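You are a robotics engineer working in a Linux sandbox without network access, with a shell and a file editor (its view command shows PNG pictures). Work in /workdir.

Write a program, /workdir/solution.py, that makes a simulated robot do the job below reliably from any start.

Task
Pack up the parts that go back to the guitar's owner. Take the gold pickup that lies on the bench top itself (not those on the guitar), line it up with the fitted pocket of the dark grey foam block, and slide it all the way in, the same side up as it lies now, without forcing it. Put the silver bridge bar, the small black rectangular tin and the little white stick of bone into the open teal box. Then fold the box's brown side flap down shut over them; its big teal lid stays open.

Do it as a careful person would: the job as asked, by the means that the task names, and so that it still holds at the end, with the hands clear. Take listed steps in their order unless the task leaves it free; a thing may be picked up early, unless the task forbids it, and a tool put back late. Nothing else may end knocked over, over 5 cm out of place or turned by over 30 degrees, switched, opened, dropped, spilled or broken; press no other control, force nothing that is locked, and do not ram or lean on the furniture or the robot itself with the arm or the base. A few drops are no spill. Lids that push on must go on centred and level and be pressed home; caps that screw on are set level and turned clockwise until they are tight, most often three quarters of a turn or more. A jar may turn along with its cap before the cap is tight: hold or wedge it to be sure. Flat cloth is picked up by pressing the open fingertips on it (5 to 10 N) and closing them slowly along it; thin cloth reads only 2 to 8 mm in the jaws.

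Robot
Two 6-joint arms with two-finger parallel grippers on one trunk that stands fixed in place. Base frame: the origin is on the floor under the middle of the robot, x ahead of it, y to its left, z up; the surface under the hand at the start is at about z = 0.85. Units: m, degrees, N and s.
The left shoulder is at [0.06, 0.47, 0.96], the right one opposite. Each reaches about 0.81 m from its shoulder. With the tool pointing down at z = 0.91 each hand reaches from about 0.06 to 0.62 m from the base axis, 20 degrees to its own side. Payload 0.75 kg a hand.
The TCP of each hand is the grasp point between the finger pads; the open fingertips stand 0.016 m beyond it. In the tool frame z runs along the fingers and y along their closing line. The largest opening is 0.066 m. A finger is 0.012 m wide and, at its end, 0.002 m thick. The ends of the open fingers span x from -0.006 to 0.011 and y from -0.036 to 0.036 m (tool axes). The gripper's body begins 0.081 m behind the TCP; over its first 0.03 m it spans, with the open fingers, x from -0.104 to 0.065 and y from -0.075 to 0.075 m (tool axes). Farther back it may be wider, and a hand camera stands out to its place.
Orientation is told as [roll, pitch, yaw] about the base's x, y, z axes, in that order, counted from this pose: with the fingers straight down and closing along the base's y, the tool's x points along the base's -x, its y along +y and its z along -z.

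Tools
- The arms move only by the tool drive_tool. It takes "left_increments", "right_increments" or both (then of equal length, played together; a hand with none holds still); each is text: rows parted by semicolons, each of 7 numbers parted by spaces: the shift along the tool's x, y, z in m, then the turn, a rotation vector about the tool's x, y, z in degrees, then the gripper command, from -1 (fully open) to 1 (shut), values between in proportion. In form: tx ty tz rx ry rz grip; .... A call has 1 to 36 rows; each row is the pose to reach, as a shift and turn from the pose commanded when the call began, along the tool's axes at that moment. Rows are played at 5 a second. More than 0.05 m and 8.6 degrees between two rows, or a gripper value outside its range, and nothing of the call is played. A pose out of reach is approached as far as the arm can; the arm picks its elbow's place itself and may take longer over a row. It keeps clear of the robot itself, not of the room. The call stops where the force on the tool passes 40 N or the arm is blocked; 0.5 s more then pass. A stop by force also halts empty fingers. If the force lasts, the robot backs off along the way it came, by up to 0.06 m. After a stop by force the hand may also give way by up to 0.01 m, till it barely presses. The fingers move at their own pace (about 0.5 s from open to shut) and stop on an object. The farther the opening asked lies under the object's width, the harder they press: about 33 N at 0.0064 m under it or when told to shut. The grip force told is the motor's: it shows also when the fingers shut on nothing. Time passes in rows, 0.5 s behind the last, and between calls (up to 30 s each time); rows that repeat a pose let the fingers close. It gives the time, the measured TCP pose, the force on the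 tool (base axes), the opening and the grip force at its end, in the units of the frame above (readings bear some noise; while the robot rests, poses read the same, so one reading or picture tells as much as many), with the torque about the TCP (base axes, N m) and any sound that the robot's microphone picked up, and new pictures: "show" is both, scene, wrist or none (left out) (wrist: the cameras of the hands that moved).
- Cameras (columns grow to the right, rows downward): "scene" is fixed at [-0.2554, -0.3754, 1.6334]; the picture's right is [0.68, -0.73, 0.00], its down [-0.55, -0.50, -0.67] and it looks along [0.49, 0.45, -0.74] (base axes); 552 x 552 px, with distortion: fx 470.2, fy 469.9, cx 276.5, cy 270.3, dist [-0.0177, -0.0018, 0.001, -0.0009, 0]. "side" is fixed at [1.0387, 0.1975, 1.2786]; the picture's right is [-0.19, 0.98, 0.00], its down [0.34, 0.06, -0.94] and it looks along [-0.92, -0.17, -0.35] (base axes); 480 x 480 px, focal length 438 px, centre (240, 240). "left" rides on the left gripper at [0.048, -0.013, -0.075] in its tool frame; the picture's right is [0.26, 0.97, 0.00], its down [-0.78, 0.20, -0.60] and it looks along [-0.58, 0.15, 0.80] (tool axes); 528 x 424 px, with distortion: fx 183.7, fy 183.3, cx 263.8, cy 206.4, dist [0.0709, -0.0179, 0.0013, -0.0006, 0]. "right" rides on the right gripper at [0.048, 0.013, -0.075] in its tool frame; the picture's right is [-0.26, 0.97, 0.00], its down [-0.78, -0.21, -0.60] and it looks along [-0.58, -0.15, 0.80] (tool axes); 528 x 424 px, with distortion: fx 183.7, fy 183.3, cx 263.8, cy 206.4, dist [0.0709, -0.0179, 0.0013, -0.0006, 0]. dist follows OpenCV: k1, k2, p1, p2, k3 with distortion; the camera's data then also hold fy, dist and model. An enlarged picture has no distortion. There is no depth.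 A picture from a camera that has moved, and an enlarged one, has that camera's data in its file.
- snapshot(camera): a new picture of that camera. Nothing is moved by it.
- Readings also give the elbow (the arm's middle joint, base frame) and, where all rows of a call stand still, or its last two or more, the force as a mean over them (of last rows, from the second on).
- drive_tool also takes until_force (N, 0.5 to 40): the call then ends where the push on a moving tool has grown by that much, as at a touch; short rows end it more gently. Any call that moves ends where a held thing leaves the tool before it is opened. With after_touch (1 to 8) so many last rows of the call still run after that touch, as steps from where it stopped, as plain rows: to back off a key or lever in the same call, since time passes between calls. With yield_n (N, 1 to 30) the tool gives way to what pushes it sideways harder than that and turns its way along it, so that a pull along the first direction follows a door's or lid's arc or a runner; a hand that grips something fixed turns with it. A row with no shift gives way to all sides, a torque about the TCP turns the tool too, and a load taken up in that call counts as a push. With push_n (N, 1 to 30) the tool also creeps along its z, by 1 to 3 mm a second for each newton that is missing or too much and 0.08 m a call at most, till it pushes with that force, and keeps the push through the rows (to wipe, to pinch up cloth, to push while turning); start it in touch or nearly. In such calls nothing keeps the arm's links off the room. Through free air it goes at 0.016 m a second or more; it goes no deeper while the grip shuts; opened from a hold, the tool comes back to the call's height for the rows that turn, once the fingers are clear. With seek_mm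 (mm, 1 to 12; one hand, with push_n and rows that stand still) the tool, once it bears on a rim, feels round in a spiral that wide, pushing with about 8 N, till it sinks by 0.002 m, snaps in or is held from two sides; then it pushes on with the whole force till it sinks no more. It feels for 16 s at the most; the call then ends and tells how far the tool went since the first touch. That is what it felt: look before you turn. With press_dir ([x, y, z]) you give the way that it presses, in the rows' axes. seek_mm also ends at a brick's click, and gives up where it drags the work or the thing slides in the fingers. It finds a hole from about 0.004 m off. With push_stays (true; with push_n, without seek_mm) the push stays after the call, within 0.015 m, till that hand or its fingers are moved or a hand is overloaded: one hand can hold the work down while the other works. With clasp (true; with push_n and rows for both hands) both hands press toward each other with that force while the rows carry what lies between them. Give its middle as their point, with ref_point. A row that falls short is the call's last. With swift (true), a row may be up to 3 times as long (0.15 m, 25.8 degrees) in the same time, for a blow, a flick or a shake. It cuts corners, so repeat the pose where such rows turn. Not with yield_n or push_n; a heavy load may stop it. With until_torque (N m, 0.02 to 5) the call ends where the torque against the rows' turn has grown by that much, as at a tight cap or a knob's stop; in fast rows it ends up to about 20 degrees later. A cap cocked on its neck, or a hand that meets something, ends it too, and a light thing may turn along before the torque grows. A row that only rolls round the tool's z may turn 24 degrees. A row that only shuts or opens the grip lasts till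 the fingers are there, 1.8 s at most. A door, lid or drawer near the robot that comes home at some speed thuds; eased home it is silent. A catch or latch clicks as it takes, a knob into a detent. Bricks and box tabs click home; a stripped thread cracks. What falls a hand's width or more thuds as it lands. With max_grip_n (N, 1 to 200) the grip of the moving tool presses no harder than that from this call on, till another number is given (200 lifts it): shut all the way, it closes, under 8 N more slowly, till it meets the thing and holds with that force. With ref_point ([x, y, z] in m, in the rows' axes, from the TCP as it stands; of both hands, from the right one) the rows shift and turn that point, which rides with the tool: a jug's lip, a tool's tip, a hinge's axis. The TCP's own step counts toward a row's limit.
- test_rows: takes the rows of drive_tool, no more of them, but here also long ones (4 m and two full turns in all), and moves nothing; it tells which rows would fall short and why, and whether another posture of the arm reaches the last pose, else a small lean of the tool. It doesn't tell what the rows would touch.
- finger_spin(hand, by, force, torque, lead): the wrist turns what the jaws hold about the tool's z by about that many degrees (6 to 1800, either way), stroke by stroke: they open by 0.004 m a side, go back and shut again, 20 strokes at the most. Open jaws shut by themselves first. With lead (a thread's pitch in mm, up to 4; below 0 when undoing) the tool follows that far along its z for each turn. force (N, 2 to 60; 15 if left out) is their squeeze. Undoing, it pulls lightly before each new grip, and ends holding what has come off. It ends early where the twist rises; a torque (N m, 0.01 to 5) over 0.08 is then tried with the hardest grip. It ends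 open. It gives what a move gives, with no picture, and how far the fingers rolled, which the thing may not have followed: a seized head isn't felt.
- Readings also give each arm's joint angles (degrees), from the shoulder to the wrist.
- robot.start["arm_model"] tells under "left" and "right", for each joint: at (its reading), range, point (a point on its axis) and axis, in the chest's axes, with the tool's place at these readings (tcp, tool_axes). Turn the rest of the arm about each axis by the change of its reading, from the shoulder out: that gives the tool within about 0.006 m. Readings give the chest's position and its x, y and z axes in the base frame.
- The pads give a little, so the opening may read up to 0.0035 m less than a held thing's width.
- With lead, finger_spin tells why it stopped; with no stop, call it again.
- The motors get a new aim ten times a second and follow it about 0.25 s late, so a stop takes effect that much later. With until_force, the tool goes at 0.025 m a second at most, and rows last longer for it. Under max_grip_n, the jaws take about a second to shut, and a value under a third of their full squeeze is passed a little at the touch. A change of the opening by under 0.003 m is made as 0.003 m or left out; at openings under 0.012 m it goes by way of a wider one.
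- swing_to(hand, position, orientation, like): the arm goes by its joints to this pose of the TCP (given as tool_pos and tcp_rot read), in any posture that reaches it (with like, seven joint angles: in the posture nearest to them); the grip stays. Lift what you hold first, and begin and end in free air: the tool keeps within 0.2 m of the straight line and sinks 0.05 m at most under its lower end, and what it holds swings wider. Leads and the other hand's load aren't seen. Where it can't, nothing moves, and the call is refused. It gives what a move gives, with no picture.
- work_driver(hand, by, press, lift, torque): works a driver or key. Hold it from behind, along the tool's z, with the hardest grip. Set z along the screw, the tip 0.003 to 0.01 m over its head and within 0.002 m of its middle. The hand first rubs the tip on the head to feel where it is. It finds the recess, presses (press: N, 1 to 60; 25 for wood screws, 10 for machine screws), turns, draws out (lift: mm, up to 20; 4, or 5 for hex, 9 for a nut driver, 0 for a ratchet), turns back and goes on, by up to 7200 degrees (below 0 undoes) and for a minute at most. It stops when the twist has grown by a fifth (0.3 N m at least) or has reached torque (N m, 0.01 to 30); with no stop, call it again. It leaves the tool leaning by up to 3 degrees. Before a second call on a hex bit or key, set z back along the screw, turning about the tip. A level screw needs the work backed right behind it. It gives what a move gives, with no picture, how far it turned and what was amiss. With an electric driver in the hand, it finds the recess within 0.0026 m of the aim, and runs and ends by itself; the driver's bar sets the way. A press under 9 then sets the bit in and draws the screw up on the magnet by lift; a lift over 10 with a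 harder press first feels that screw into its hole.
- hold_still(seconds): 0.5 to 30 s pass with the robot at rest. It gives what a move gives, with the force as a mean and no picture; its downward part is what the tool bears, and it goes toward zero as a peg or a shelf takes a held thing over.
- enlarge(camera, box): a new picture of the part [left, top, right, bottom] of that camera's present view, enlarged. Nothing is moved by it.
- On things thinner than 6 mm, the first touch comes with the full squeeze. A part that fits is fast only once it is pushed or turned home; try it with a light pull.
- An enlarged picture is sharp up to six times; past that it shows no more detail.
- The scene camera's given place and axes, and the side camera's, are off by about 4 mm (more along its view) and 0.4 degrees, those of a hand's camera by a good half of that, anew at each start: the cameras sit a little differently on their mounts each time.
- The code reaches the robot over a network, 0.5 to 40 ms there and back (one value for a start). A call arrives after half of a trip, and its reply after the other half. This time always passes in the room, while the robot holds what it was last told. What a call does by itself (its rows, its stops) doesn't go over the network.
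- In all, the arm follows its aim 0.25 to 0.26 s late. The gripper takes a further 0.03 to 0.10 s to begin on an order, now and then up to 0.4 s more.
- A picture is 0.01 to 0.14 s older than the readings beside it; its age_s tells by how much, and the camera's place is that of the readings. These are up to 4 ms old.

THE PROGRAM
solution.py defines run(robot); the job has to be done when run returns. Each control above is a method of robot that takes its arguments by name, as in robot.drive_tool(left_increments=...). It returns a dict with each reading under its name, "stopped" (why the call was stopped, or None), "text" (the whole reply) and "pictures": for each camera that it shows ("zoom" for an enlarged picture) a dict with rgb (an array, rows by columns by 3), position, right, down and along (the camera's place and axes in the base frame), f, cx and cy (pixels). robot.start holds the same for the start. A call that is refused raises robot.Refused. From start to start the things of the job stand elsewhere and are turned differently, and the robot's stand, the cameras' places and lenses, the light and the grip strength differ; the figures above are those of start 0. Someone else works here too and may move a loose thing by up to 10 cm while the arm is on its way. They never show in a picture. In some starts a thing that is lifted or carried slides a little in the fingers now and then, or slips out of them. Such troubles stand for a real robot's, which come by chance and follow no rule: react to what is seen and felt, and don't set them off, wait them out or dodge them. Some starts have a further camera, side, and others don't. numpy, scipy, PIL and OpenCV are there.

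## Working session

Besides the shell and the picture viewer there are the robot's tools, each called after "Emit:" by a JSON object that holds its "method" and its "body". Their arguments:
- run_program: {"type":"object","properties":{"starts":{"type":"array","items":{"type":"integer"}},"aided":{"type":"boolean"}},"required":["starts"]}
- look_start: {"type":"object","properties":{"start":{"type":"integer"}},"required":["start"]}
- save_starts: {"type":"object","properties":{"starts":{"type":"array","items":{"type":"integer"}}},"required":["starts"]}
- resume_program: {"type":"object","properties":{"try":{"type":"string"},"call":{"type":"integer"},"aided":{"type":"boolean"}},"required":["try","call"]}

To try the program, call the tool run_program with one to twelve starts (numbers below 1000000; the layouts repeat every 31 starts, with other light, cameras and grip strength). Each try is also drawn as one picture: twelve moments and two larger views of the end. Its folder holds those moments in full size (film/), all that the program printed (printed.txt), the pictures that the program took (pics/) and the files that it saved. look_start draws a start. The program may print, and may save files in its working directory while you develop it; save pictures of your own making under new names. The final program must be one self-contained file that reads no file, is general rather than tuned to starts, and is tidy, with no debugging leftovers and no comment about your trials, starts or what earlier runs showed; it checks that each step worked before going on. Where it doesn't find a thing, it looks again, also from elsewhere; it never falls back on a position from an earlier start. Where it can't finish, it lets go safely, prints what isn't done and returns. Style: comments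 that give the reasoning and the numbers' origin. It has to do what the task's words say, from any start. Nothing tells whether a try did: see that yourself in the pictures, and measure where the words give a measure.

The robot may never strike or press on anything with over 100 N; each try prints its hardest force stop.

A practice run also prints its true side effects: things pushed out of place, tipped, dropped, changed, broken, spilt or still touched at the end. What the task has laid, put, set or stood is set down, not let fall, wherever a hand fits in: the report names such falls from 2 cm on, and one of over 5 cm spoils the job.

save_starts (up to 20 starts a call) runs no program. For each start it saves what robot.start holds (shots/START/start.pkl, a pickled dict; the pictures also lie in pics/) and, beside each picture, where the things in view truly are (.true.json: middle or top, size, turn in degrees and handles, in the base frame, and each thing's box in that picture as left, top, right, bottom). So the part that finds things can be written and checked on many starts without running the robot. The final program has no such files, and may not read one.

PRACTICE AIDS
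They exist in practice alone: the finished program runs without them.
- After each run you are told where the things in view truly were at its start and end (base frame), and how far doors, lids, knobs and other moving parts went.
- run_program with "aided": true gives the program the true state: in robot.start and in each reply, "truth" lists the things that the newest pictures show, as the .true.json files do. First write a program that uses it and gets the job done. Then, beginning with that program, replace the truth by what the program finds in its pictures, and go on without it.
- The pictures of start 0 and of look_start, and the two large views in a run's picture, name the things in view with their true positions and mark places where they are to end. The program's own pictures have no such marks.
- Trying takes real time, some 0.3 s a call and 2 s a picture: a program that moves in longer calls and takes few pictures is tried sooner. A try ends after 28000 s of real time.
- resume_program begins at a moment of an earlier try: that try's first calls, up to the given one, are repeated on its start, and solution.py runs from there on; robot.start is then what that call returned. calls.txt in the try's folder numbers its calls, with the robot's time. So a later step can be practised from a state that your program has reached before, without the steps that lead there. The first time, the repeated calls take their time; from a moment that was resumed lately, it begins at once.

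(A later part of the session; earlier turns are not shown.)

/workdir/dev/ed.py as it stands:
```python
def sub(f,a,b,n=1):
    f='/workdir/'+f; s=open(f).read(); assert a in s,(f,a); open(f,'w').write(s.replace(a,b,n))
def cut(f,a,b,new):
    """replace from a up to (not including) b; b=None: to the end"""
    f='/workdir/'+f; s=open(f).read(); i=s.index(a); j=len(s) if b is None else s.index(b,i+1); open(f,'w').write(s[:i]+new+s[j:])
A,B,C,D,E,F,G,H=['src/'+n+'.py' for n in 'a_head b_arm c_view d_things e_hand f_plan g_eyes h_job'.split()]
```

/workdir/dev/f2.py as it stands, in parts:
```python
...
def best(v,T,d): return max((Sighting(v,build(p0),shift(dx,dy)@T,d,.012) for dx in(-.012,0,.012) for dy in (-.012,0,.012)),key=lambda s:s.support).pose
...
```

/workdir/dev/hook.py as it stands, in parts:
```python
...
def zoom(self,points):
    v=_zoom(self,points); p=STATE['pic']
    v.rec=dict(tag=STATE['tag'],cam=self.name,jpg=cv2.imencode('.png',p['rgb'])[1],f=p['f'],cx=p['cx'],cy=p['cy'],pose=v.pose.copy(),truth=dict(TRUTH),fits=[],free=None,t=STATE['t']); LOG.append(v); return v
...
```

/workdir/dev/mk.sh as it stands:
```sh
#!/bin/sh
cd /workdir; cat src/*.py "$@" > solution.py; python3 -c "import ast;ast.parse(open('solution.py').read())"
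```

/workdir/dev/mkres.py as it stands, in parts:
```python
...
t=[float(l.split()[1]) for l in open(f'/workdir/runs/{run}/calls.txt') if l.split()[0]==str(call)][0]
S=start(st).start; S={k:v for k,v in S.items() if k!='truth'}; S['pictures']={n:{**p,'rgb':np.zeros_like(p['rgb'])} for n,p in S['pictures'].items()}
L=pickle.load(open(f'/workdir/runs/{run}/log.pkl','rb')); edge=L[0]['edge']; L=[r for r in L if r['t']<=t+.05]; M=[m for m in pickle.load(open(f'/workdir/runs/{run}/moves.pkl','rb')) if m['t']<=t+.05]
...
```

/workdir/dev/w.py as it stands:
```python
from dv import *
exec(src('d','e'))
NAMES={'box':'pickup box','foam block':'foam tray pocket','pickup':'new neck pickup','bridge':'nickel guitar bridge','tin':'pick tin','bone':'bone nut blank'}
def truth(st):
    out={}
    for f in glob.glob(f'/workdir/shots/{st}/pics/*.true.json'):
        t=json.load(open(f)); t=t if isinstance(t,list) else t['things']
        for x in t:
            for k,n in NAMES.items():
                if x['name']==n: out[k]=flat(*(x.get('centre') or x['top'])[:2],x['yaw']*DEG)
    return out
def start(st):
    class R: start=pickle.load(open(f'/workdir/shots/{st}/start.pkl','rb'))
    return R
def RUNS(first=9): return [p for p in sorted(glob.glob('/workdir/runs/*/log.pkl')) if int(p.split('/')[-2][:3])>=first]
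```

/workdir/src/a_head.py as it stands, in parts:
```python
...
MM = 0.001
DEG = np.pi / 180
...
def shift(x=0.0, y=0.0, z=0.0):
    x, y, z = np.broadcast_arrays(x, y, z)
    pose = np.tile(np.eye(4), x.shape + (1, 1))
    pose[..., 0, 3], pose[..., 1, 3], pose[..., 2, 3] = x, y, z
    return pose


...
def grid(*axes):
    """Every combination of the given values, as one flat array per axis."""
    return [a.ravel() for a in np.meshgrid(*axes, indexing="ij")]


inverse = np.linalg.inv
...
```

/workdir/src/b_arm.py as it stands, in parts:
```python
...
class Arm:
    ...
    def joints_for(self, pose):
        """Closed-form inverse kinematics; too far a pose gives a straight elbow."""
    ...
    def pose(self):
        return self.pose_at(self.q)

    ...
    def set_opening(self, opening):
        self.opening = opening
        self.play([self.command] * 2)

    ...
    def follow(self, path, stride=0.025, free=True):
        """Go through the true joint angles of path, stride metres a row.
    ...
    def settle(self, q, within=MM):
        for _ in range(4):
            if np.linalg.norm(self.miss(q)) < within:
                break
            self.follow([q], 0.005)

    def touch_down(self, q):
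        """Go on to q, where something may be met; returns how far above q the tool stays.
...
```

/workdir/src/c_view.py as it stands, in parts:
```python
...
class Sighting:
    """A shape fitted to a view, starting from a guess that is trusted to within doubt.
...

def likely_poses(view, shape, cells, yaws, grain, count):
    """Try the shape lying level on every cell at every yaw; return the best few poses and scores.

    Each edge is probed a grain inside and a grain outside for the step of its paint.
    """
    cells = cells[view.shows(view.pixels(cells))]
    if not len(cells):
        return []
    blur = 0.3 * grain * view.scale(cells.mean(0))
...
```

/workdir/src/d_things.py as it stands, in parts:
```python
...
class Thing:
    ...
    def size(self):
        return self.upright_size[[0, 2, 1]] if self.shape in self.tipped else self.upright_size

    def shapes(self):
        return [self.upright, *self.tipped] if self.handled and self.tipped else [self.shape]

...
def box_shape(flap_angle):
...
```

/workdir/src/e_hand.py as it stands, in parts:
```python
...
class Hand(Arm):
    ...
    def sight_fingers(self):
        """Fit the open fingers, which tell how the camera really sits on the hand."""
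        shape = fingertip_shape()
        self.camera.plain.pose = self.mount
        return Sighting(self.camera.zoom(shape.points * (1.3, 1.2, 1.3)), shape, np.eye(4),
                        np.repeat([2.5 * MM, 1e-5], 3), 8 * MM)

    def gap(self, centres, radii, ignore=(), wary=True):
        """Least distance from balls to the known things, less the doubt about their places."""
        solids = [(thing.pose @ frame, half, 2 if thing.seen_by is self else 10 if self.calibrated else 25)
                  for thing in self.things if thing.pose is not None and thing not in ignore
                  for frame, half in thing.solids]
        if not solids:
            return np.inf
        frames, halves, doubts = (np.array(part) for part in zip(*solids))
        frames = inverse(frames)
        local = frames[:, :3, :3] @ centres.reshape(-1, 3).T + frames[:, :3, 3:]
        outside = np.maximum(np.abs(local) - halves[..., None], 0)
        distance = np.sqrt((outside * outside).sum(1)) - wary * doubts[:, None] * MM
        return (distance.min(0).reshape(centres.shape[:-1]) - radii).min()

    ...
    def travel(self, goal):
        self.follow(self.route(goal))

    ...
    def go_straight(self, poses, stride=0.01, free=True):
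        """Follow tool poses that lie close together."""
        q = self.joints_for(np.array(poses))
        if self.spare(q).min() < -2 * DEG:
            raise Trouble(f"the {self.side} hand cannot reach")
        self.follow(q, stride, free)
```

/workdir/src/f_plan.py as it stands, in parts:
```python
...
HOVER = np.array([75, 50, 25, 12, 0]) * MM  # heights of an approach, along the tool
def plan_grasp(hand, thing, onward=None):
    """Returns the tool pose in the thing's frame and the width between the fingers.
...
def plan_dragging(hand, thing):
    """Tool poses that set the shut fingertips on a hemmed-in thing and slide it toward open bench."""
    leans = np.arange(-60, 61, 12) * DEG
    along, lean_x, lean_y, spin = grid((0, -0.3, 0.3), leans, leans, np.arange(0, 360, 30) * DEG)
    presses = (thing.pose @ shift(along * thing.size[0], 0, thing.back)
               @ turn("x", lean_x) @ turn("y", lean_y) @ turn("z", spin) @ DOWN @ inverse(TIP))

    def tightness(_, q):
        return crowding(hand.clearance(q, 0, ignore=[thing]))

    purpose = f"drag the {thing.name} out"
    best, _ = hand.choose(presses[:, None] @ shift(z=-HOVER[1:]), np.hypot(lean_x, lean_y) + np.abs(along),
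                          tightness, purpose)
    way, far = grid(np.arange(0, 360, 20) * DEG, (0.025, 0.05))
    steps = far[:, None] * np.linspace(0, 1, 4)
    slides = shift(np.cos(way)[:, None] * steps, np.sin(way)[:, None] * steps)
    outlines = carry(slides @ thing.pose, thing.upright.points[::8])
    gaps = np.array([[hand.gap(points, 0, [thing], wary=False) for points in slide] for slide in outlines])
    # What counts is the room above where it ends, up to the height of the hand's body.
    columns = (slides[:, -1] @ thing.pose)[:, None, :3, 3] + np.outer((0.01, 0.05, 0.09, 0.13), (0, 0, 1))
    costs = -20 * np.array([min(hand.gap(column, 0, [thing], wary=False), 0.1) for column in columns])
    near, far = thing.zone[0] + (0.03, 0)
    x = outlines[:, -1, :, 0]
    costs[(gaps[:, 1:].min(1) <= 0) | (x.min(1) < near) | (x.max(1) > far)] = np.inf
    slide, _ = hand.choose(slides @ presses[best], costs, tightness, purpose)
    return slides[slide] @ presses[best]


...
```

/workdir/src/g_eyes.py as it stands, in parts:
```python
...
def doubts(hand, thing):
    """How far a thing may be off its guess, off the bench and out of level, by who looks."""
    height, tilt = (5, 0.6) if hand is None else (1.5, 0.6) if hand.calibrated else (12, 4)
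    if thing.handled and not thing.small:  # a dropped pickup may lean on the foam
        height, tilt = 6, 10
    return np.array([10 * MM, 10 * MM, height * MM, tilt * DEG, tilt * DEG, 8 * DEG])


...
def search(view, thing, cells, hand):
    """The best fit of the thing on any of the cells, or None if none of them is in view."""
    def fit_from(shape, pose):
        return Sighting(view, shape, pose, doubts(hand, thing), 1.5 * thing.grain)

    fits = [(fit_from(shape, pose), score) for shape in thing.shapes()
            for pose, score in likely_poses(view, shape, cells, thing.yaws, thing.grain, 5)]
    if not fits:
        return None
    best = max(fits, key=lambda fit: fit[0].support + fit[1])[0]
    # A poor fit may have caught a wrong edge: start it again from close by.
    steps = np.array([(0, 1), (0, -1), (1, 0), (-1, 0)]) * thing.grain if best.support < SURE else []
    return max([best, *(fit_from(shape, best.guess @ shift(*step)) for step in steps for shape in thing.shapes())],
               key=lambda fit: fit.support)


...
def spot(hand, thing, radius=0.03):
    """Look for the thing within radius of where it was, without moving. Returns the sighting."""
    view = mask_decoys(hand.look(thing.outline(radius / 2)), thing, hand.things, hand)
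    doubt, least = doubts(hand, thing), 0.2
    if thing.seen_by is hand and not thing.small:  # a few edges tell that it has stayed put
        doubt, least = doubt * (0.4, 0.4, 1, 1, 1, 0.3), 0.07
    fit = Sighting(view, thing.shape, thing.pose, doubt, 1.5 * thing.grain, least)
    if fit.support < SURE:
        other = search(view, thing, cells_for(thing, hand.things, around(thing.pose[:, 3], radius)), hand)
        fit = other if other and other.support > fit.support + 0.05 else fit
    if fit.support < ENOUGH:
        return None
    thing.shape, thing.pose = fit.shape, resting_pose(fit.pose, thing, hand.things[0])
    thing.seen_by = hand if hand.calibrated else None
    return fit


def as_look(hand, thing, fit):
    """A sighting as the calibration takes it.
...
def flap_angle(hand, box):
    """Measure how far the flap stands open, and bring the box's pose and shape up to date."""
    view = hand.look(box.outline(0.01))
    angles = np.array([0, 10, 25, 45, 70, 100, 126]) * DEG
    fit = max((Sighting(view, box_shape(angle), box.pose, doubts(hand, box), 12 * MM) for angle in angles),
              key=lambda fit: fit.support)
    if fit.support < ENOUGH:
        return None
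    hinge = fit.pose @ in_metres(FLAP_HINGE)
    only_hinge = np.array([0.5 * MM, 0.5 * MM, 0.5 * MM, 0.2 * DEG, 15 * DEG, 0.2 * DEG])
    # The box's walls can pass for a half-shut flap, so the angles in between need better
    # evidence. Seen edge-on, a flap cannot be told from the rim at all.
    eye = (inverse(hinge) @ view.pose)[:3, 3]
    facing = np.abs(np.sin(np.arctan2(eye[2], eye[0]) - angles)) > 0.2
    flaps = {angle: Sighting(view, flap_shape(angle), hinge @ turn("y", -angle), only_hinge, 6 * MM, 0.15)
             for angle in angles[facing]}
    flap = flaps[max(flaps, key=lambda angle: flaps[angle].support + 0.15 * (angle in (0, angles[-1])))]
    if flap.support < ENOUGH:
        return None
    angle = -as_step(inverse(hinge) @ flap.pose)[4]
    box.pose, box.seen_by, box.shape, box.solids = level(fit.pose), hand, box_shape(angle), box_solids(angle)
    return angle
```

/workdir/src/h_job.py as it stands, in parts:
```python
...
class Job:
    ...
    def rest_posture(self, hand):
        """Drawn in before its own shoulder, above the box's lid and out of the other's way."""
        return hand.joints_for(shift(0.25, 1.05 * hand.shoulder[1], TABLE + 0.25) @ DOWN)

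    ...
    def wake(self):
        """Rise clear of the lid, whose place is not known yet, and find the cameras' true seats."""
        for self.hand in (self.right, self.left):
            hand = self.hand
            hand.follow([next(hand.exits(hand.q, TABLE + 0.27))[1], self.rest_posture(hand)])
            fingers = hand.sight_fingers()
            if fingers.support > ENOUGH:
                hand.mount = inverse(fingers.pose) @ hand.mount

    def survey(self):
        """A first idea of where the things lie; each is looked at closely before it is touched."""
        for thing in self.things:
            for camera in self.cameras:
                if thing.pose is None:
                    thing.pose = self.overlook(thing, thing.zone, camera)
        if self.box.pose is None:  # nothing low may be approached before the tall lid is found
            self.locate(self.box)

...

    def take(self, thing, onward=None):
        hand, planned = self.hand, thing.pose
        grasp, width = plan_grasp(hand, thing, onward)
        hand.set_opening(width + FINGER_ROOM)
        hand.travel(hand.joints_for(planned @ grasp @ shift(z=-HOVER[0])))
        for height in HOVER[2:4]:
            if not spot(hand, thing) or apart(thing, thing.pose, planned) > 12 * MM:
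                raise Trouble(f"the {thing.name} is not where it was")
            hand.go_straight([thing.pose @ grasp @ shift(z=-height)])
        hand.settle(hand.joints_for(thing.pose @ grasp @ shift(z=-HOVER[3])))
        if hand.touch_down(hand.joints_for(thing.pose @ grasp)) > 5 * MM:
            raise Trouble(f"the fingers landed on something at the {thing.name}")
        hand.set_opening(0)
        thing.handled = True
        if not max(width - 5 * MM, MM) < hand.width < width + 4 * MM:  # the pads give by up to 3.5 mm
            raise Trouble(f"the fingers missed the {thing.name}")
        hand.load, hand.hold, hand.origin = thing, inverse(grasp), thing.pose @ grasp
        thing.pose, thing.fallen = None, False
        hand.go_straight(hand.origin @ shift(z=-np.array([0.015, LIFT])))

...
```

```bash
cd /workdir/dev && python3 - <<'E'
from ed import *
cut(E,'''        return Sighting(self.camera.zoom(shape.points * (1.3, 1.2, 1.3))''','''    def gap(''','''        view = self.camera.zoom(shape.points * (1.3, 1.2, 1.3))
        return best_of(Sighting(view, shape, start, np.repeat([2.5 * MM, 1e-5], 3), 4 * MM)
                       for start in shift(*grid(*[(-3.5 * MM, 0, 3.5 * MM)] * 3)))

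''')
sub(C,'''def likely_poses(''','''def best_of(sightings):
    return max(sightings, key=lambda sighting: sighting.support)


def likely_poses(''')
sub(G,'''    return max([best, *(fit_from(shape, best.guess @ shift(*step)) for step in steps for shape in thing.shapes())],
               key=lambda fit: fit.support)''','''    return best_of([best, *(fit_from(shape, best.guess @ shift(*step)) for step in steps for shape in thing.shapes())])''')
sub(G,'''    fit = max((Sighting(view, box_shape(angle), box.pose, doubts(hand, box), 12 * MM) for angle in angles),
              key=lambda fit: fit.support)''','''    fit = best_of(Sighting(view, box_shape(angle), box.pose, doubts(hand, box), 12 * MM) for angle in angles)''')
cut(H,'''            fingers = hand.sight_fingers()''','''    def survey(''','''            sightings = [hand.sight_fingers()]
            for spin in (60, -60):  # a dark thing behind the fingers can blot out their edges
                if best_of(sightings).support < 0.9:
                    hand.follow([self.rest_posture(hand) + (0, 0, 0, 0, 0, spin * DEG)])
                    sightings.append(hand.sight_fingers())
            hand.mount = inverse(best_of(sightings).pose) @ hand.mount

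''')
sub(G,'''    thing.seen_by = hand if hand.calibrated else None
    return fit
''','''    thing.seen_by = hand if hand.calibrated else None
    if hand.calibrated and not thing.small:  # the seen height of a broad thing tells what error the arm has left
        thing.pose[2, 3] = fit.pose[2, 3]
    return fit
''')
sub(H,'''    def take(self, thing, onward=None):
        hand, planned = self.hand, thing.pose
        grasp, width = plan_grasp(hand, thing, onward)
''','''    def drag(self, thing):
        """Press the shut fingertips on the thing and slide it out to where the fingers fit round it."""
        hand = self.hand
        path = plan_dragging(hand, thing)
        hand.set_opening(0)
        hand.travel(hand.joints_for(path[0] @ shift(z=-HOVER[1])))
        hand.go_straight(path[0] @ shift(z=-HOVER[2:4]))
        hand.settle(hand.joints_for(path[0] @ shift(z=-HOVER[3])))
        for depth in np.array([3, 6, 9]) * MM:
            if hand.touch_down(hand.joints_for(shift(z=-depth) @ path[0])) > 1.5 * MM:
                break
        thing.pose, thing.handled = path[-1] @ inverse(path[0]) @ thing.pose, True
        hand.go_straight(shift(z=-depth) @ path, 0.004, free=False)

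    def take(self, thing, onward=None):
        hand, planned = self.hand, thing.pose
        try:
            grasp, width = plan_grasp(hand, thing, onward)
        except Trouble:
            self.drag(thing)
            raise
''')
sub(F,'0, thing.back)','0, thing.size[2])')
E
cd .. && python3 - <<'E'
s=open('/workdir/dev/mkres.py').read()
s=s.replace("S=start(st).start","S=start(st%31).start")
open('/workdir/dev/mkres.py','w').write(s)
E
python3 dev/mkres.py 017_start71 145 "bridge.pose=bridge.pose; job.persist(job.pack,tin,tries=4)" && dev/mk.sh dev/hook.py dev/res.py; ls shots/9
```

```text
pics
start.pkl
```

Emit:
{"method": "save_starts", "body": {"starts": [70,71,81]}}

```text
shots/70: start.pkl, pics/000_scene.true.json, pics/000_right.true.json, pics/000_left.true.json, pics/000_side.true.json
shots/71: start.pkl, pics/000_scene.true.json, pics/000_right.true.json, pics/000_left.true.json, pics/000_side.true.json
shots/81: start.pkl, pics/000_scene.true.json, pics/000_right.true.json, pics/000_left.true.json, pics/000_side.true.json
```

```bash
cd /workdir && sed -i "s/S=start(st%31).start/S=start(st if glob.glob(f'\/workdir\/shots\/{st}') else st%31).start/" dev/mkres.py && python3 dev/mkres.py 017_start71 145 "job.persist(job.pack,tin,tries=4)" && dev/mk.sh dev/hook.py dev/res.py
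```

```text
(no output)
```

Emit:
{"method": "resume_program", "body": {"try": "017_start71", "call": 145, "aided": true}}

```text
start 71: the program ran to its end; ended at 295 s after 36 calls; force stops 0; side effects: none; picture: runs/019_start71/film.png
truly, at the start (base frame, m): new neck pickup middle [0.332, 0.492, 0.865], turned 155.0 degrees; foam tray pocket top [0.351, 0.154, 0.854], turned -115.0 degrees; nickel guitar bridge middle [0.32, -0.202, 0.857], turned -166.0 degrees; pickup box top [0.282, -0.062, 0.853], turned -160.0 degrees; pick tin middle [0.434, -0.188, 0.854], turned -166.0 degrees; bone nut blank middle [0.411, -0.254, 0.854], turned -121.0 degrees; box flap middle [0.359, -0.034, 0.932], turned to 126.0 degrees (shut 0.0, open 170.0); box lid middle [0.316, -0.158, 0.974], turned to 118.2 degrees (shut 0.0, open 175.0); pickup box middle [0.282, -0.062, 0.878], turned -160.0 degrees; foam tray middle [0.355, 0.153, 0.862], turned -115.0 degrees; pick tin lid middle [0.434, -0.188, 0.86], turned to -0.0 degrees (shut 0.0, open 120.0); guitar pick middle [0.496, -0.2, 0.851], turned -80.0 degrees; guitar pick middle [0.496, -0.271, 0.851], turned 40.0 degrees; gold control knob middle [0.502, -0.015, 0.857], turned -90.0 degrees; gold control knob middle [0.498, 0.222, 0.857], turned -90.0 degrees; gold control knob middle [0.52, 0.26, 0.857], turned -90.0 degrees
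truly, at the end (base frame, m): new neck pickup middle [0.354, 0.155, 0.869], turned 66.0 degrees; foam tray pocket top [0.353, 0.155, 0.854], turned -115.0 degrees; nickel guitar bridge middle [0.313, -0.038, 0.86], turned 111.0 degrees; pickup box top [0.281, -0.063, 0.853], turned -160.0 degrees; pick tin middle [0.278, -0.083, 0.857], turned 20.0 degrees; bone nut blank middle [0.411, -0.254, 0.854], turned -121.0 degrees; box flap middle [0.358, -0.034, 0.932], turned to 126.0 degrees (shut 0.0, open 170.0); pickup box middle [0.281, -0.063, 0.878], turned -160.0 degrees; pick tin lid middle [0.278, -0.084, 0.863], turned to -0.0 degrees (shut 0.0, open 120.0); box lid middle [0.316, -0.159, 0.974], turned to 118.3 degrees (shut 0.0, open 175.0); gold control knob middle [0.502, -0.015, 0.857], turned -90.0 degrees; foam tray middle [0.357, 0.154, 0.862], turned -115.0 degrees; guitar pick middle [0.496, -0.2, 0.851], turned -80.0 degrees; guitar pick middle [0.496, -0.271, 0.851], turned 40.0 degrees; felt oil dauber middle [0.51, 0.48, 0.877], turned -55.0 degrees; felt polishing block middle [0.525, 0.565, 0.864], turned -114.0 degrees
truly, parts that move: box flap turns from 0 (shut) to 170 (open) degrees: 126 at the start, 126 to 126 on the way, 126 at the end; box lid turns from 0 (shut) to 175 (open) degrees: 118.2 at the start, 118.2 to 118.3 on the way, 118.3 at the end; pick tin lid turns from 0 (shut) to 120 (open) degrees: -0 at the start, -0 to -0 on the way, -0 at the end; neck tone pot shaft turns from 0 (shut) to 300 (open) degrees: 95 at the start, 95 to 95 on the way, 95 at the end; bridge tone pot shaft turns from 0 (shut) to 300 (open) degrees: 205 at the start, 205 to 205 on the way, 205 at the end; vibrato arm turns from 0 (shut) to 130 (open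) degrees: 0 at the start, 0 to 0 on the way, 0 at the end
0]
  grip 30.1
   truth moved tin [-168.   35.] yaw 186 [0.92, 0.934] 9
  [4] t287 r spot box 0.80 d[ 1.  -0.6  0.9] err [ 6.5 -6.1  0.9] yaw -2.1
  touch miss [ 0.  -0.9 -0.9] F [2.1, 2.3, 9.7]
  [5] t295 r spot tin 1.00 d[-0.4 -0.2 -2.5] err [ 4.7 -7.5  0.5] yaw -2.0
END {'pu': ([0.854, 0.884], 0), 'box flap': 126.0, 'box lid': 118.3, 'pick tin lid': -0.0} t 295.0
```

```bash
cd /workdir && grep -v '^ *$' runs/019_start71/printed.txt | cut -c1-170; python3 dev/mkres.py 017_start81 70 "job.hand=left; pickup.handled=True; job.persist(job.seat_pickup,tries=4)" && dev/mk.sh dev/hook.py dev/res.py
```

```text
== pack ['tin'] t 0 cpu 1
  [0] t0 r spot tin 1.00 d[ 0.2 -0.  -3.4] err [ 6.3 -8.3 -3.4] yaw -1.9
  grip 0.0
  touch miss [-1.2 -0.  -4.7] F [-12.5, -12.8, 5.9]
  contact move miss [ 1.9 -3.8 -4.5] F [-20.8, -11.9, 2.6]
Trouble: the right hand has no room to take the tin.
   truth moved tin [ 36. -27.] yaw -1 [0.85, 0.859] 0
  [1] t261 r spot tin 0.78 d[-3.8  4.5 -2.2] err [ 4.7 -9.  -2.2] yaw -1.2
  [2] t264 r spot tin 1.00 d[ 1.3 -0.6 -3.8] err [ 6.1 -9.5 -3.8] yaw -1.3
  [3] t267 r spot tin 0.99 d[ 0.2  0.7 -2.9] err [ 6.3 -8.8 -2.9] yaw -1.3
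  touch miss [ 0.1  0.1 -1.1] F [-1.2, -0.8, 5.0]
  grip 30.1
   truth moved tin [-168.   35.] yaw 186 [0.92, 0.934] 9
  [4] t287 r spot box 0.80 d[ 1.  -0.6  0.9] err [ 6.5 -6.1  0.9] yaw -2.1
  touch miss [ 0.  -0.9 -0.9] F [2.1, 2.3, 9.7]
  [5] t295 r spot tin 1.00 d[-0.4 -0.2 -2.5] err [ 4.7 -7.5  0.5] yaw -2.0
END {'pu': ([0.854, 0.884], 0), 'box flap': 126.0, 'box lid': 118.3, 'pick tin lid': -0.0} t 295.0Traceback (most recent call last):
  File "/workdir/dev/mkres.py", line 8, in <module>
    H={s:dict([r for r in L if r['cam']==s and 'offset' in r][-1],m=[m for m in M if m['side']==s][-1]) for s in('left','right')}
              ~~~~~~~~~~~~~~~~~~~~~~~~~~~~~~~~~~~~~~~~~~~~~~~^^^^
IndexError: list index out of range
```

Emit:
{"method": "resume_program", "body": {"try": "017_start81", "call": 70, "aided": true}}

```text
start 81: the program crashed; ended at 117 s after 8 calls; force stops 0; side effects: none; picture: runs/020_start81/film.png
truly, at the start (base frame, m): new neck pickup middle [0.412, 0.344, 0.865], turned -13.0 degrees; foam tray pocket top [0.402, 0.202, 0.854], turned -87.0 degrees; nickel guitar bridge middle [0.274, -0.201, 0.857], turned 9.0 degrees; pickup box top [0.321, 0.012, 0.853], turned -163.0 degrees; pick tin middle [0.419, -0.233, 0.854], turned -110.0 degrees; bone nut blank middle [0.358, -0.331, 0.854], turned 55.0 degrees; box flap middle [0.4, 0.037, 0.932], turned to 126.0 degrees (shut 0.0, open 170.0); box lid middle [0.352, -0.086, 0.974], turned to 118.2 degrees (shut 0.0, open 175.0); pickup box middle [0.321, 0.012, 0.878], turned -163.0 degrees; pick tin lid middle [0.418, -0.233, 0.86], turned to -0.0 degrees (shut 0.0, open 120.0); foam tray middle [0.406, 0.203, 0.862], turned -87.0 degrees; guitar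 pick middle [0.496, -0.2, 0.851], turned -80.0 degrees; gold control knob middle [0.502, -0.015, 0.857], turned -90.0 degrees; guitar pick middle [0.496, -0.271, 0.851], turned 40.0 degrees; gold control knob middle [0.498, 0.222, 0.857], turned -90.0 degrees; gold control knob middle [0.52, 0.26, 0.857], turned -90.0 degrees
truly, at the end (base frame, m): new neck pickup middle [0.379, 0.267, 0.865], turned 4.0 degrees; foam tray pocket top [0.401, 0.185, 0.854], turned -81.0 degrees; nickel guitar bridge middle [0.274, -0.201, 0.857], turned 9.0 degrees; pickup box top [0.321, 0.012, 0.853], turned -163.0 degrees; pick tin middle [0.419, -0.233, 0.854], turned -110.0 degrees; bone nut blank middle [0.358, -0.331, 0.854], turned 55.0 degrees; box flap middle [0.4, 0.037, 0.932], turned to 126.0 degrees (shut 0.0, open 170.0); foam tray middle [0.404, 0.186, 0.862], turned -81.0 degrees; gold control knob middle [0.498, 0.222, 0.857], turned -90.0 degrees; gold control knob middle [0.52, 0.26, 0.857], turned -90.0 degrees; gold control knob middle [0.535, 0.33, 0.857], turned -90.0 degrees; neck tone pot shaft middle [0.652, 0.232, 0.932], turned to 95.0 degrees (shut 0.0, open 300.0); tone link middle [0.647, 0.197, 0.905]; neck tone pot middle [0.662, 0.227, 0.914], turned -118.0 degrees; pickup box middle [0.321, 0.012, 0.878], turned -163.0 degrees; felt oil dauber middle [0.51, 0.48, 0.877], turned -55.0 degrees
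truly, parts that move: box flap turns from 0 (shut) to 170 (open) degrees: 126 at the start, 126 to 126 on the way, 126 at the end; box lid turns from 0 (shut) to 175 (open) degrees: 118.2 at the start, 118.2 to 118.2 on the way, 118.2 at the end; pick tin lid turns from 0 (shut) to 120 (open) degrees: -0 at the start, -0 to -0 on the way, -0 at the end; neck tone pot shaft turns from 0 (shut) to 300 (open) degrees: 95 at the start, 95 to 95 on the way, 95 at the end; bridge tone pot shaft turns from 0 (shut) to 300 (open) degrees: 205 at the start, 205 to 205 on the way, 205 at the end
== pack ['tin'] t 0 cpu 1
Trouble: a move of the right arm was refused (row 1 steps farther than a row can; nothing moved).
Trouble: a move of the right arm was refused (row 1 steps farther than a row can; nothing moved).
Trouble: a move of the right arm was refused (row 1 steps farther than a row can; nothing moved).
Trouble: a move of the right arm was refused (row 1 steps farther than a row can; nothing moved).
== FAILED
END {'pu': ([0.85, 0.879], 0), 'box flap': 126.0} t 116.6
Traceback (most recent call last):
  File "solution.py", line 1755, in run
    finally: dump(); print((' '*70+'\n')*30)
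             ~~~~^^
  File "solution.py", line 1678, in dump
    pickle.dump(MOVES,open('moves.pkl','wb')); LOG[0].rec['edge']=STATE['edge']
                                               ~~~^^^
IndexError: list index out of range
```

```bash
cd /workdir && grep -v '^ *$' runs/020_start81/printed.txt | cut -c1-170
```

```text
== pack ['tin'] t 0 cpu 1
Trouble: a move of the right arm was refused (row 1 steps farther than a row can; nothing moved).
Trouble: a move of the right arm was refused (row 1 steps farther than a row can; nothing moved).
Trouble: a move of the right arm was refused (row 1 steps farther than a row can; nothing moved).
Trouble: a move of the right arm was refused (row 1 steps farther than a row can; nothing moved).
== FAILED
END {'pu': ([0.85, 0.879], 0), 'box flap': 126.0} t 116.6
Traceback (most recent call last):
  File "solution.py", line 1755, in run
    finally: dump(); print((' '*70+'\n')*30)
             ~~~~^^
  File "solution.py", line 1678, in dump
    pickle.dump(MOVES,open('moves.pkl','wb')); LOG[0].rec['edge']=STATE['edge']
                                               ~~~^^^
IndexError: list index out of range
```

```bash
cd /workdir && python3 - <<'E'
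s=open('/workdir/dev/mkres.py').read()
s=s.replace("dict([r for r in L if r['cam']==s and 'offset' in r][-1],","dict(([r for r in L if 'offset' in r]+[r for r in L if r['cam']==s and 'offset' in r])[-1],")
open('/workdir/dev/mkres.py','w').write(s)
E
python3 dev/mkres.py 017_start81 70 "job.hand=left; pickup.handled=True; job.persist(job.seat_pickup,tries=4)" && dev/mk.sh dev/hook.py dev/res.py && echo built
```

```text
built
```

Emit:
{"method": "resume_program", "body": {"try": "017_start81", "call": 70, "aided": true}}

```text
start 81: the program ran to its end; ended at 195 s after 62 calls; force stops 0; side effects: none; picture: runs/021_start81/film.png
truly, at the start (base frame, m): new neck pickup middle [0.412, 0.344, 0.865], turned -13.0 degrees; foam tray pocket top [0.402, 0.202, 0.854], turned -87.0 degrees; nickel guitar bridge middle [0.274, -0.201, 0.857], turned 9.0 degrees; pickup box top [0.321, 0.012, 0.853], turned -163.0 degrees; pick tin middle [0.419, -0.233, 0.854], turned -110.0 degrees; bone nut blank middle [0.358, -0.331, 0.854], turned 55.0 degrees; box flap middle [0.4, 0.037, 0.932], turned to 126.0 degrees (shut 0.0, open 170.0); box lid middle [0.352, -0.086, 0.974], turned to 118.2 degrees (shut 0.0, open 175.0); pickup box middle [0.321, 0.012, 0.878], turned -163.0 degrees; pick tin lid middle [0.418, -0.233, 0.86], turned to -0.0 degrees (shut 0.0, open 120.0); foam tray middle [0.406, 0.203, 0.862], turned -87.0 degrees; guitar pick middle [0.496, -0.2, 0.851], turned -80.0 degrees; gold control knob middle [0.502, -0.015, 0.857], turned -90.0 degrees; guitar pick middle [0.496, -0.271, 0.851], turned 40.0 degrees; gold control knob middle [0.498, 0.222, 0.857], turned -90.0 degrees; gold control knob middle [0.52, 0.26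, 0.857], turned -90.0 degrees
truly, at the end (base frame, m): new neck pickup middle [0.404, 0.181, 0.869], turned 99.0 degrees; foam tray pocket top [0.404, 0.182, 0.854], turned -80.0 degrees; nickel guitar bridge middle [0.274, -0.201, 0.857], turned 9.0 degrees; pickup box top [0.321, 0.012, 0.853], turned -163.0 degrees; pick tin middle [0.419, -0.233, 0.854], turned -110.0 degrees; bone nut blank middle [0.358, -0.331, 0.854], turned 55.0 degrees; box flap middle [0.4, 0.037, 0.932], turned to 126.0 degrees (shut 0.0, open 170.0); foam tray middle [0.408, 0.184, 0.862], turned -80.0 degrees; gold control knob middle [0.498, 0.222, 0.857], turned -90.0 degrees; gold control knob middle [0.52, 0.26, 0.857], turned -90.0 degrees; pickup box middle [0.321, 0.012, 0.878], turned -163.0 degrees; gold control knob middle [0.535, 0.33, 0.857], turned -90.0 degrees; neck tone pot shaft middle [0.652, 0.232, 0.932], turned to 95.0 degrees (shut 0.0, open 300.0); tone link middle [0.647, 0.197, 0.905]; box lid middle [0.352, -0.086, 0.974], turned to 118.2 degrees (shut 0.0, open 175.0); gold control knob middle [0.502, -0.015, 0.857], turned -90.0 degrees
truly, parts that move: box flap turns from 0 (shut) to 170 (open) degrees: 126 at the start, 126 to 126 on the way, 126 at the end; box lid turns from 0 (shut) to 175 (open) degrees: 118.2 at the start, 118.2 to 118.2 on the way, 118.2 at the end; pick tin lid turns from 0 (shut) to 120 (open) degrees: -0 at the start, -0 to -0 on the way, -0 at the end; neck tone pot shaft turns from 0 (shut) to 300 (open) degrees: 95 at the start, 95 to 95 on the way, 95 at the end
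am block [ 3. -2.] yaw 1 None None
  [16] load 0.76 hold [ 0.5  0.4 -6.5] [ 0.8 -1.  -0.2] in foam [ 1.5  2.1 17.7] [   0.2   -0.3 -179.9] ([0.868, 0.899], 1)
  [17] t194 l spot foam block 0.69 d[ 2.1 -1.3  0.6] err [-1.5 -0.5  1.9] yaw -0.5
  [18] seated True 0.76 h 2.5 ([0.854, 0.884], 0)
END {'pu': ([0.854, 0.884], 0), 'box flap': 126.0, 'box lid': 118.2} t 194.1
```

```bash
cd /workdir && grep -v '^ *$' runs/021_start81/printed.txt | cut -c1-170
```

```text
== seat_pickup [] t 0 cpu 1
  [0] t0 l spot foam block 0.94 d[-0.1  0.1  2. ] err [-1.3 -1.8  2. ] yaw -0.2
  [1] seated False 0.22 h 7.3 ([0.85, 0.879], 0)
  [2] t0 l spot pickup 0.96 d[-0.1  0.   0.3] err [-1.9 -1.2  0.3] yaw -0.1
  grip 0.0
  touch miss [-0.6 -0.2 -1.6] F [3.3, -0.6, 16.6]
  contact move miss [-0.1  1.4 -1. ] F [13.2, -7.6, -1.7]
Trouble: the left hand has no room to take the pickup.
   truth moved pickup [-1.  8.] yaw 0 [0.85, 0.879] 0
  [3] t132 l spot foam block 0.72 d[-0.5  0.9 -0. ] err [-1.8 -0.9  2. ] yaw -0.3
  [4] seated False 0.17 h 8.6 ([0.85, 0.879], 0)
  [5] t135 l spot pickup 0.90 d[  8.4 -41.1   0.8] err [-1.2 -1.1  1. ] yaw -0.7
  grip 0.0
  touch miss [-0.4 -1.  -0.8] F [0.3, 0.5, 7.7]
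  touch miss [-0.9 -0.4 -3.6] F [2.4, -1.4, 23.6]
  contact move miss [-0.8  1.1 -2.7] F [11.1, -6.8, 0.2]
Trouble: the left hand has no room to take the pickup.
   truth moved pickup [-4. 33.] yaw -2 [0.85, 0.879] 0
  [6] t153 l spot foam block 0.72 d[-0.2  0.2 -0.1] err [-2.  -0.7  1.9] yaw -0.3
  [7] seated False 0.15 h 8.5 ([0.85, 0.879], 0)
  [8] t157 l spot pickup 0.86 d[  4.5 -15.8   0.9] err [-1.4 -0.7  1.9] yaw -0.1
  [9] t160 l spot pickup 0.92 d[ 0.6  0.1 -0.8] err [-0.7 -0.5  1.2] yaw -0.2
  [10] t162 l spot pickup 0.93 d[-0.2 -0.1  0.3] err [-0.9 -0.6  1.4] yaw -0.2
  touch miss [ 0.5  0.1 -0.3] F [0.5, -0.6, 6.6]
  grip 36.5
  [11] load 0.93 hold [ 0.3  0.2 -6.6] [ 0.2 -0.5 -0.2] in foam [-126.    -7.6   35. ] [ 0.5 -0.6 83.1] ([0.886, 0.916], 0)
   truth moved pickup [  28. -122.] yaw 97 [0.896, 0.939] 11
  [12] t172 l spot foam block 0.99 d[ 1.2 -1.4 -0.3] err [-0.9 -2.1  1.6] yaw -0.0
  [13] load 0.79 hold [ 0.5  0.3 -6.5] [ 0.8 -1.  -0.3] in foam [-3.7 -2.4 52. ] [ 10.4  -6.  179.2] ([0.896, 0.939], 11)
  [14] t179 l spot foam block 0.94 d[ 0.3 -0.2 -0.3] err [-0.6 -2.2  1.3] yaw -0.3
  [15] load 0.86 hold [ 0.4  0.3 -6.5] [ 0.7 -0.9 -0.3] in foam [-1.7 -2.9 36. ] [  10.1   -5.5 -179.7] ([0.88, 0.923], 11)
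  contact move miss [-0.1 -0.2  1. ] F [14.3, -11.0, -4.2]
  touch miss [-0.2 -0.4 -0.1] F [14.0, -11.1, -2.4]
   truth moved pickup [ 3. -2.] yaw -1 [0.868, 0.899] 1
   truth moved foam block [ 3. -2.] yaw 1 None None
  [16] load 0.76 hold [ 0.5  0.4 -6.5] [ 0.8 -1.  -0.2] in foam [ 1.5  2.1 17.7] [   0.2   -0.3 -179.9] ([0.868, 0.899], 1)
  [17] t194 l spot foam block 0.69 d[ 2.1 -1.3  0.6] err [-1.5 -0.5  1.9] yaw -0.5
  [18] seated True 0.76 h 2.5 ([0.854, 0.884], 0)
END {'pu': ([0.854, 0.884], 0), 'box flap': 126.0, 'box lid': 118.2} t 194.1
```

```bash
cd /workdir && for f in runs/0{09,1?}_*/printed.txt; do grep -B3 -A4 "STOPPED.*left the tool" $f | grep -E "STOPPED|truth moved|spot" | cut -c1-75 | tr '\n' '|' | sed "s|^|$(echo $f | cut -d/ -f2) |" | sed 's/  */ /g'; grep -q "left the tool" $f && echo; done | cut -c1-420
```

```text
010_start9 [68] t299 r spot bone 0.94 d[-0.5 0.3 -1.1] err [ 2.1 -8.9 -1.1] yaw 0.7| STOPPED stopped in row 1 (right hand): the held thing left the tool; the| truth moved bone [-41. 225.] yaw 151 [0.85, 0.855] 90|
011_start3 truth moved pickup [44. 28.] yaw 5 [1.06, 1.116] 20| STOPPED stopped in row 5 (left hand): the held thing left the tool; the | truth moved pickup [23. 67.] yaw -11 [0.85, 0.879] 0| [55] t202 l spot foam block 0.67 d[-0.6 0.3 0.1] err [-4.1 4.3 0.1] y| truth moved pickup [ 6. 22.] yaw 4 [0.85, 0.88] 1| STOPPED stopped in row 1 (left hand): the held thing left the tool; the | truth moved pickup [-7. -5.] yaw
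011_start4 [15] t56 l spot pickup 0.87 d[-0.6 -0.1 -0.2] err [ 3.6 3.6 -0.2] yaw -0| STOPPED stopped in row 6 (left hand): the held thing left the tool; the | truth moved pickup [ 2. -2.] yaw 0 [0.85, 0.879] 0| [16] t71 l spot foam block 0.96 d[-1. -0.6 0.5] err [3.8 4.9 0.5] yaw -|
012_start15 [43] t177 r spot bridge 0.93 d[-1.9 -2.8 -1.5] err [-8.6 -0.9 -1.5] yaw -| STOPPED stopped in row 6 (right hand): the held thing left the tool; the| truth moved bridge [ -7. -10.] yaw 6 [0.85, 0.864] 0| [44] t188 r spot bridge 0.83 d[ 2.6 7.9 -1.7] err [-7.6 1.8 -1.7] yaw -|
012_start21 STOPPED stopped in row 8 (left hand): the held thing left the tool; the | truth moved pickup [ 48. -102.] yaw 17 [0.85, 0.879] 0| [21] t80 l spot foam block 0.99 d[-0.8 -0.8 2. ] err [-5.4 -3.2 2. ] ya|
013_start5 [44] t154 r spot bridge 0.86 d[-0.3 -0.9 1. ] err [ 3.9 -1.8 1. ] yaw 1| STOPPED stopped in row 6 (right hand): the held thing left the tool; the| truth moved bridge [ 4. -13.] yaw -4 [0.85, 0.864] 0| [45] t166 r spot bridge 0.91 d[2.8 1.3 1.7] err [ 4.1 -1.5 1.7] yaw 0.5|
014_start20 [43] t168 r spot bridge 0.93 d[-0.3 0.1 3.8] err [ 2. -2. 3.8] yaw -| STOPPED stopped in row 4 (right hand): the held thing left the tool; the| truth moved bridge [223. 52.] yaw -209 [0.85, 0.863] 90| truth moved tin [ 9. -19.] yaw 312 [0.85, 0.859] 0|
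017_start64 [48] t205 r spot tin 1.00 d[-0.8 0.4 1.7] err [-4.4 -2.6 1.7] yaw 0.0| STOPPED stopped in row 5 (right hand): the held thing left the tool; the| truth moved tin [ 4. 51.] yaw 9 [0.85, 0.859] 0| [49] t218 r spot tin NONE|
017_start71 [43] t169 r spot bridge 0.86 d[-0.1 0.1 -0.6] err [ 2.8 -7.1 -0.6] yaw -| STOPPED stopped in row 6 (right hand): the held thing left the tool; the| truth moved bridge [ 2. -21.] yaw 2 [0.85, 0.864] 0| [44] t182 r spot bridge 0.86 d[-1.7 -2.7 -0.8] err [ 3. -7.4 -0.8] yaw -|
017_start75 [45] t176 r spot bridge 0.93 d[-0.4 -0.6 0.4] err [-3.9 13.6 0.4] yaw 1| STOPPED stopped in row 6 (right hand): the held thing left the tool; the| truth moved bridge [94. -1.] yaw -8 [0.85, 0.862] 90| [46] t191 r spot bridge NONE| [51] t215 r spot bridge 0.87 tipped d[-0.5 -0.5 -1.7] err [-4. 16.5 -1.7| STOPPED stopped in row 6 (right hand): the held thing left the tool; the| truth moved bridge [8. 5.] ya
017_start81 [19] t72 l spot pickup 0.94 d[0.2 0.3 1.7] err [-1.1 -1.1 1.7] yaw -0.5| STOPPED stopped in row 5 (left hand): the held thing left the tool; the | [20] t87 l spot foam block 0.75 d[-0.5 -0.2 1.9] err [-1.8 -0.4 1.9] ya| STOPPED stopped in row 13 (left hand): the held thing left the tool; the| truth moved pickup [-31. -78.] yaw 18 [0.85, 0.879] 0| truth moved foam block [ -1. -17.] yaw 6 None None|
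```

```bash
cd /workdir/dev && python3 - <<'E'
from ed import *
sub(H,'''        for depth in np.array([3, 6, 9]) * MM:
            if hand.touch_down(hand.joints_for(shift(z=-depth) @ path[0])) > 1.5 * MM:''','''        for depth in np.array([4, 6, 8]) * MM:  # till it is held back enough to press with about 10 N
            if hand.touch_down(hand.joints_for(shift(z=-depth) @ path[0])) > 2.5 * MM:''')
E
cd .. && dev/mk.sh dev/hook.py && echo ok
```

```text
ok
```

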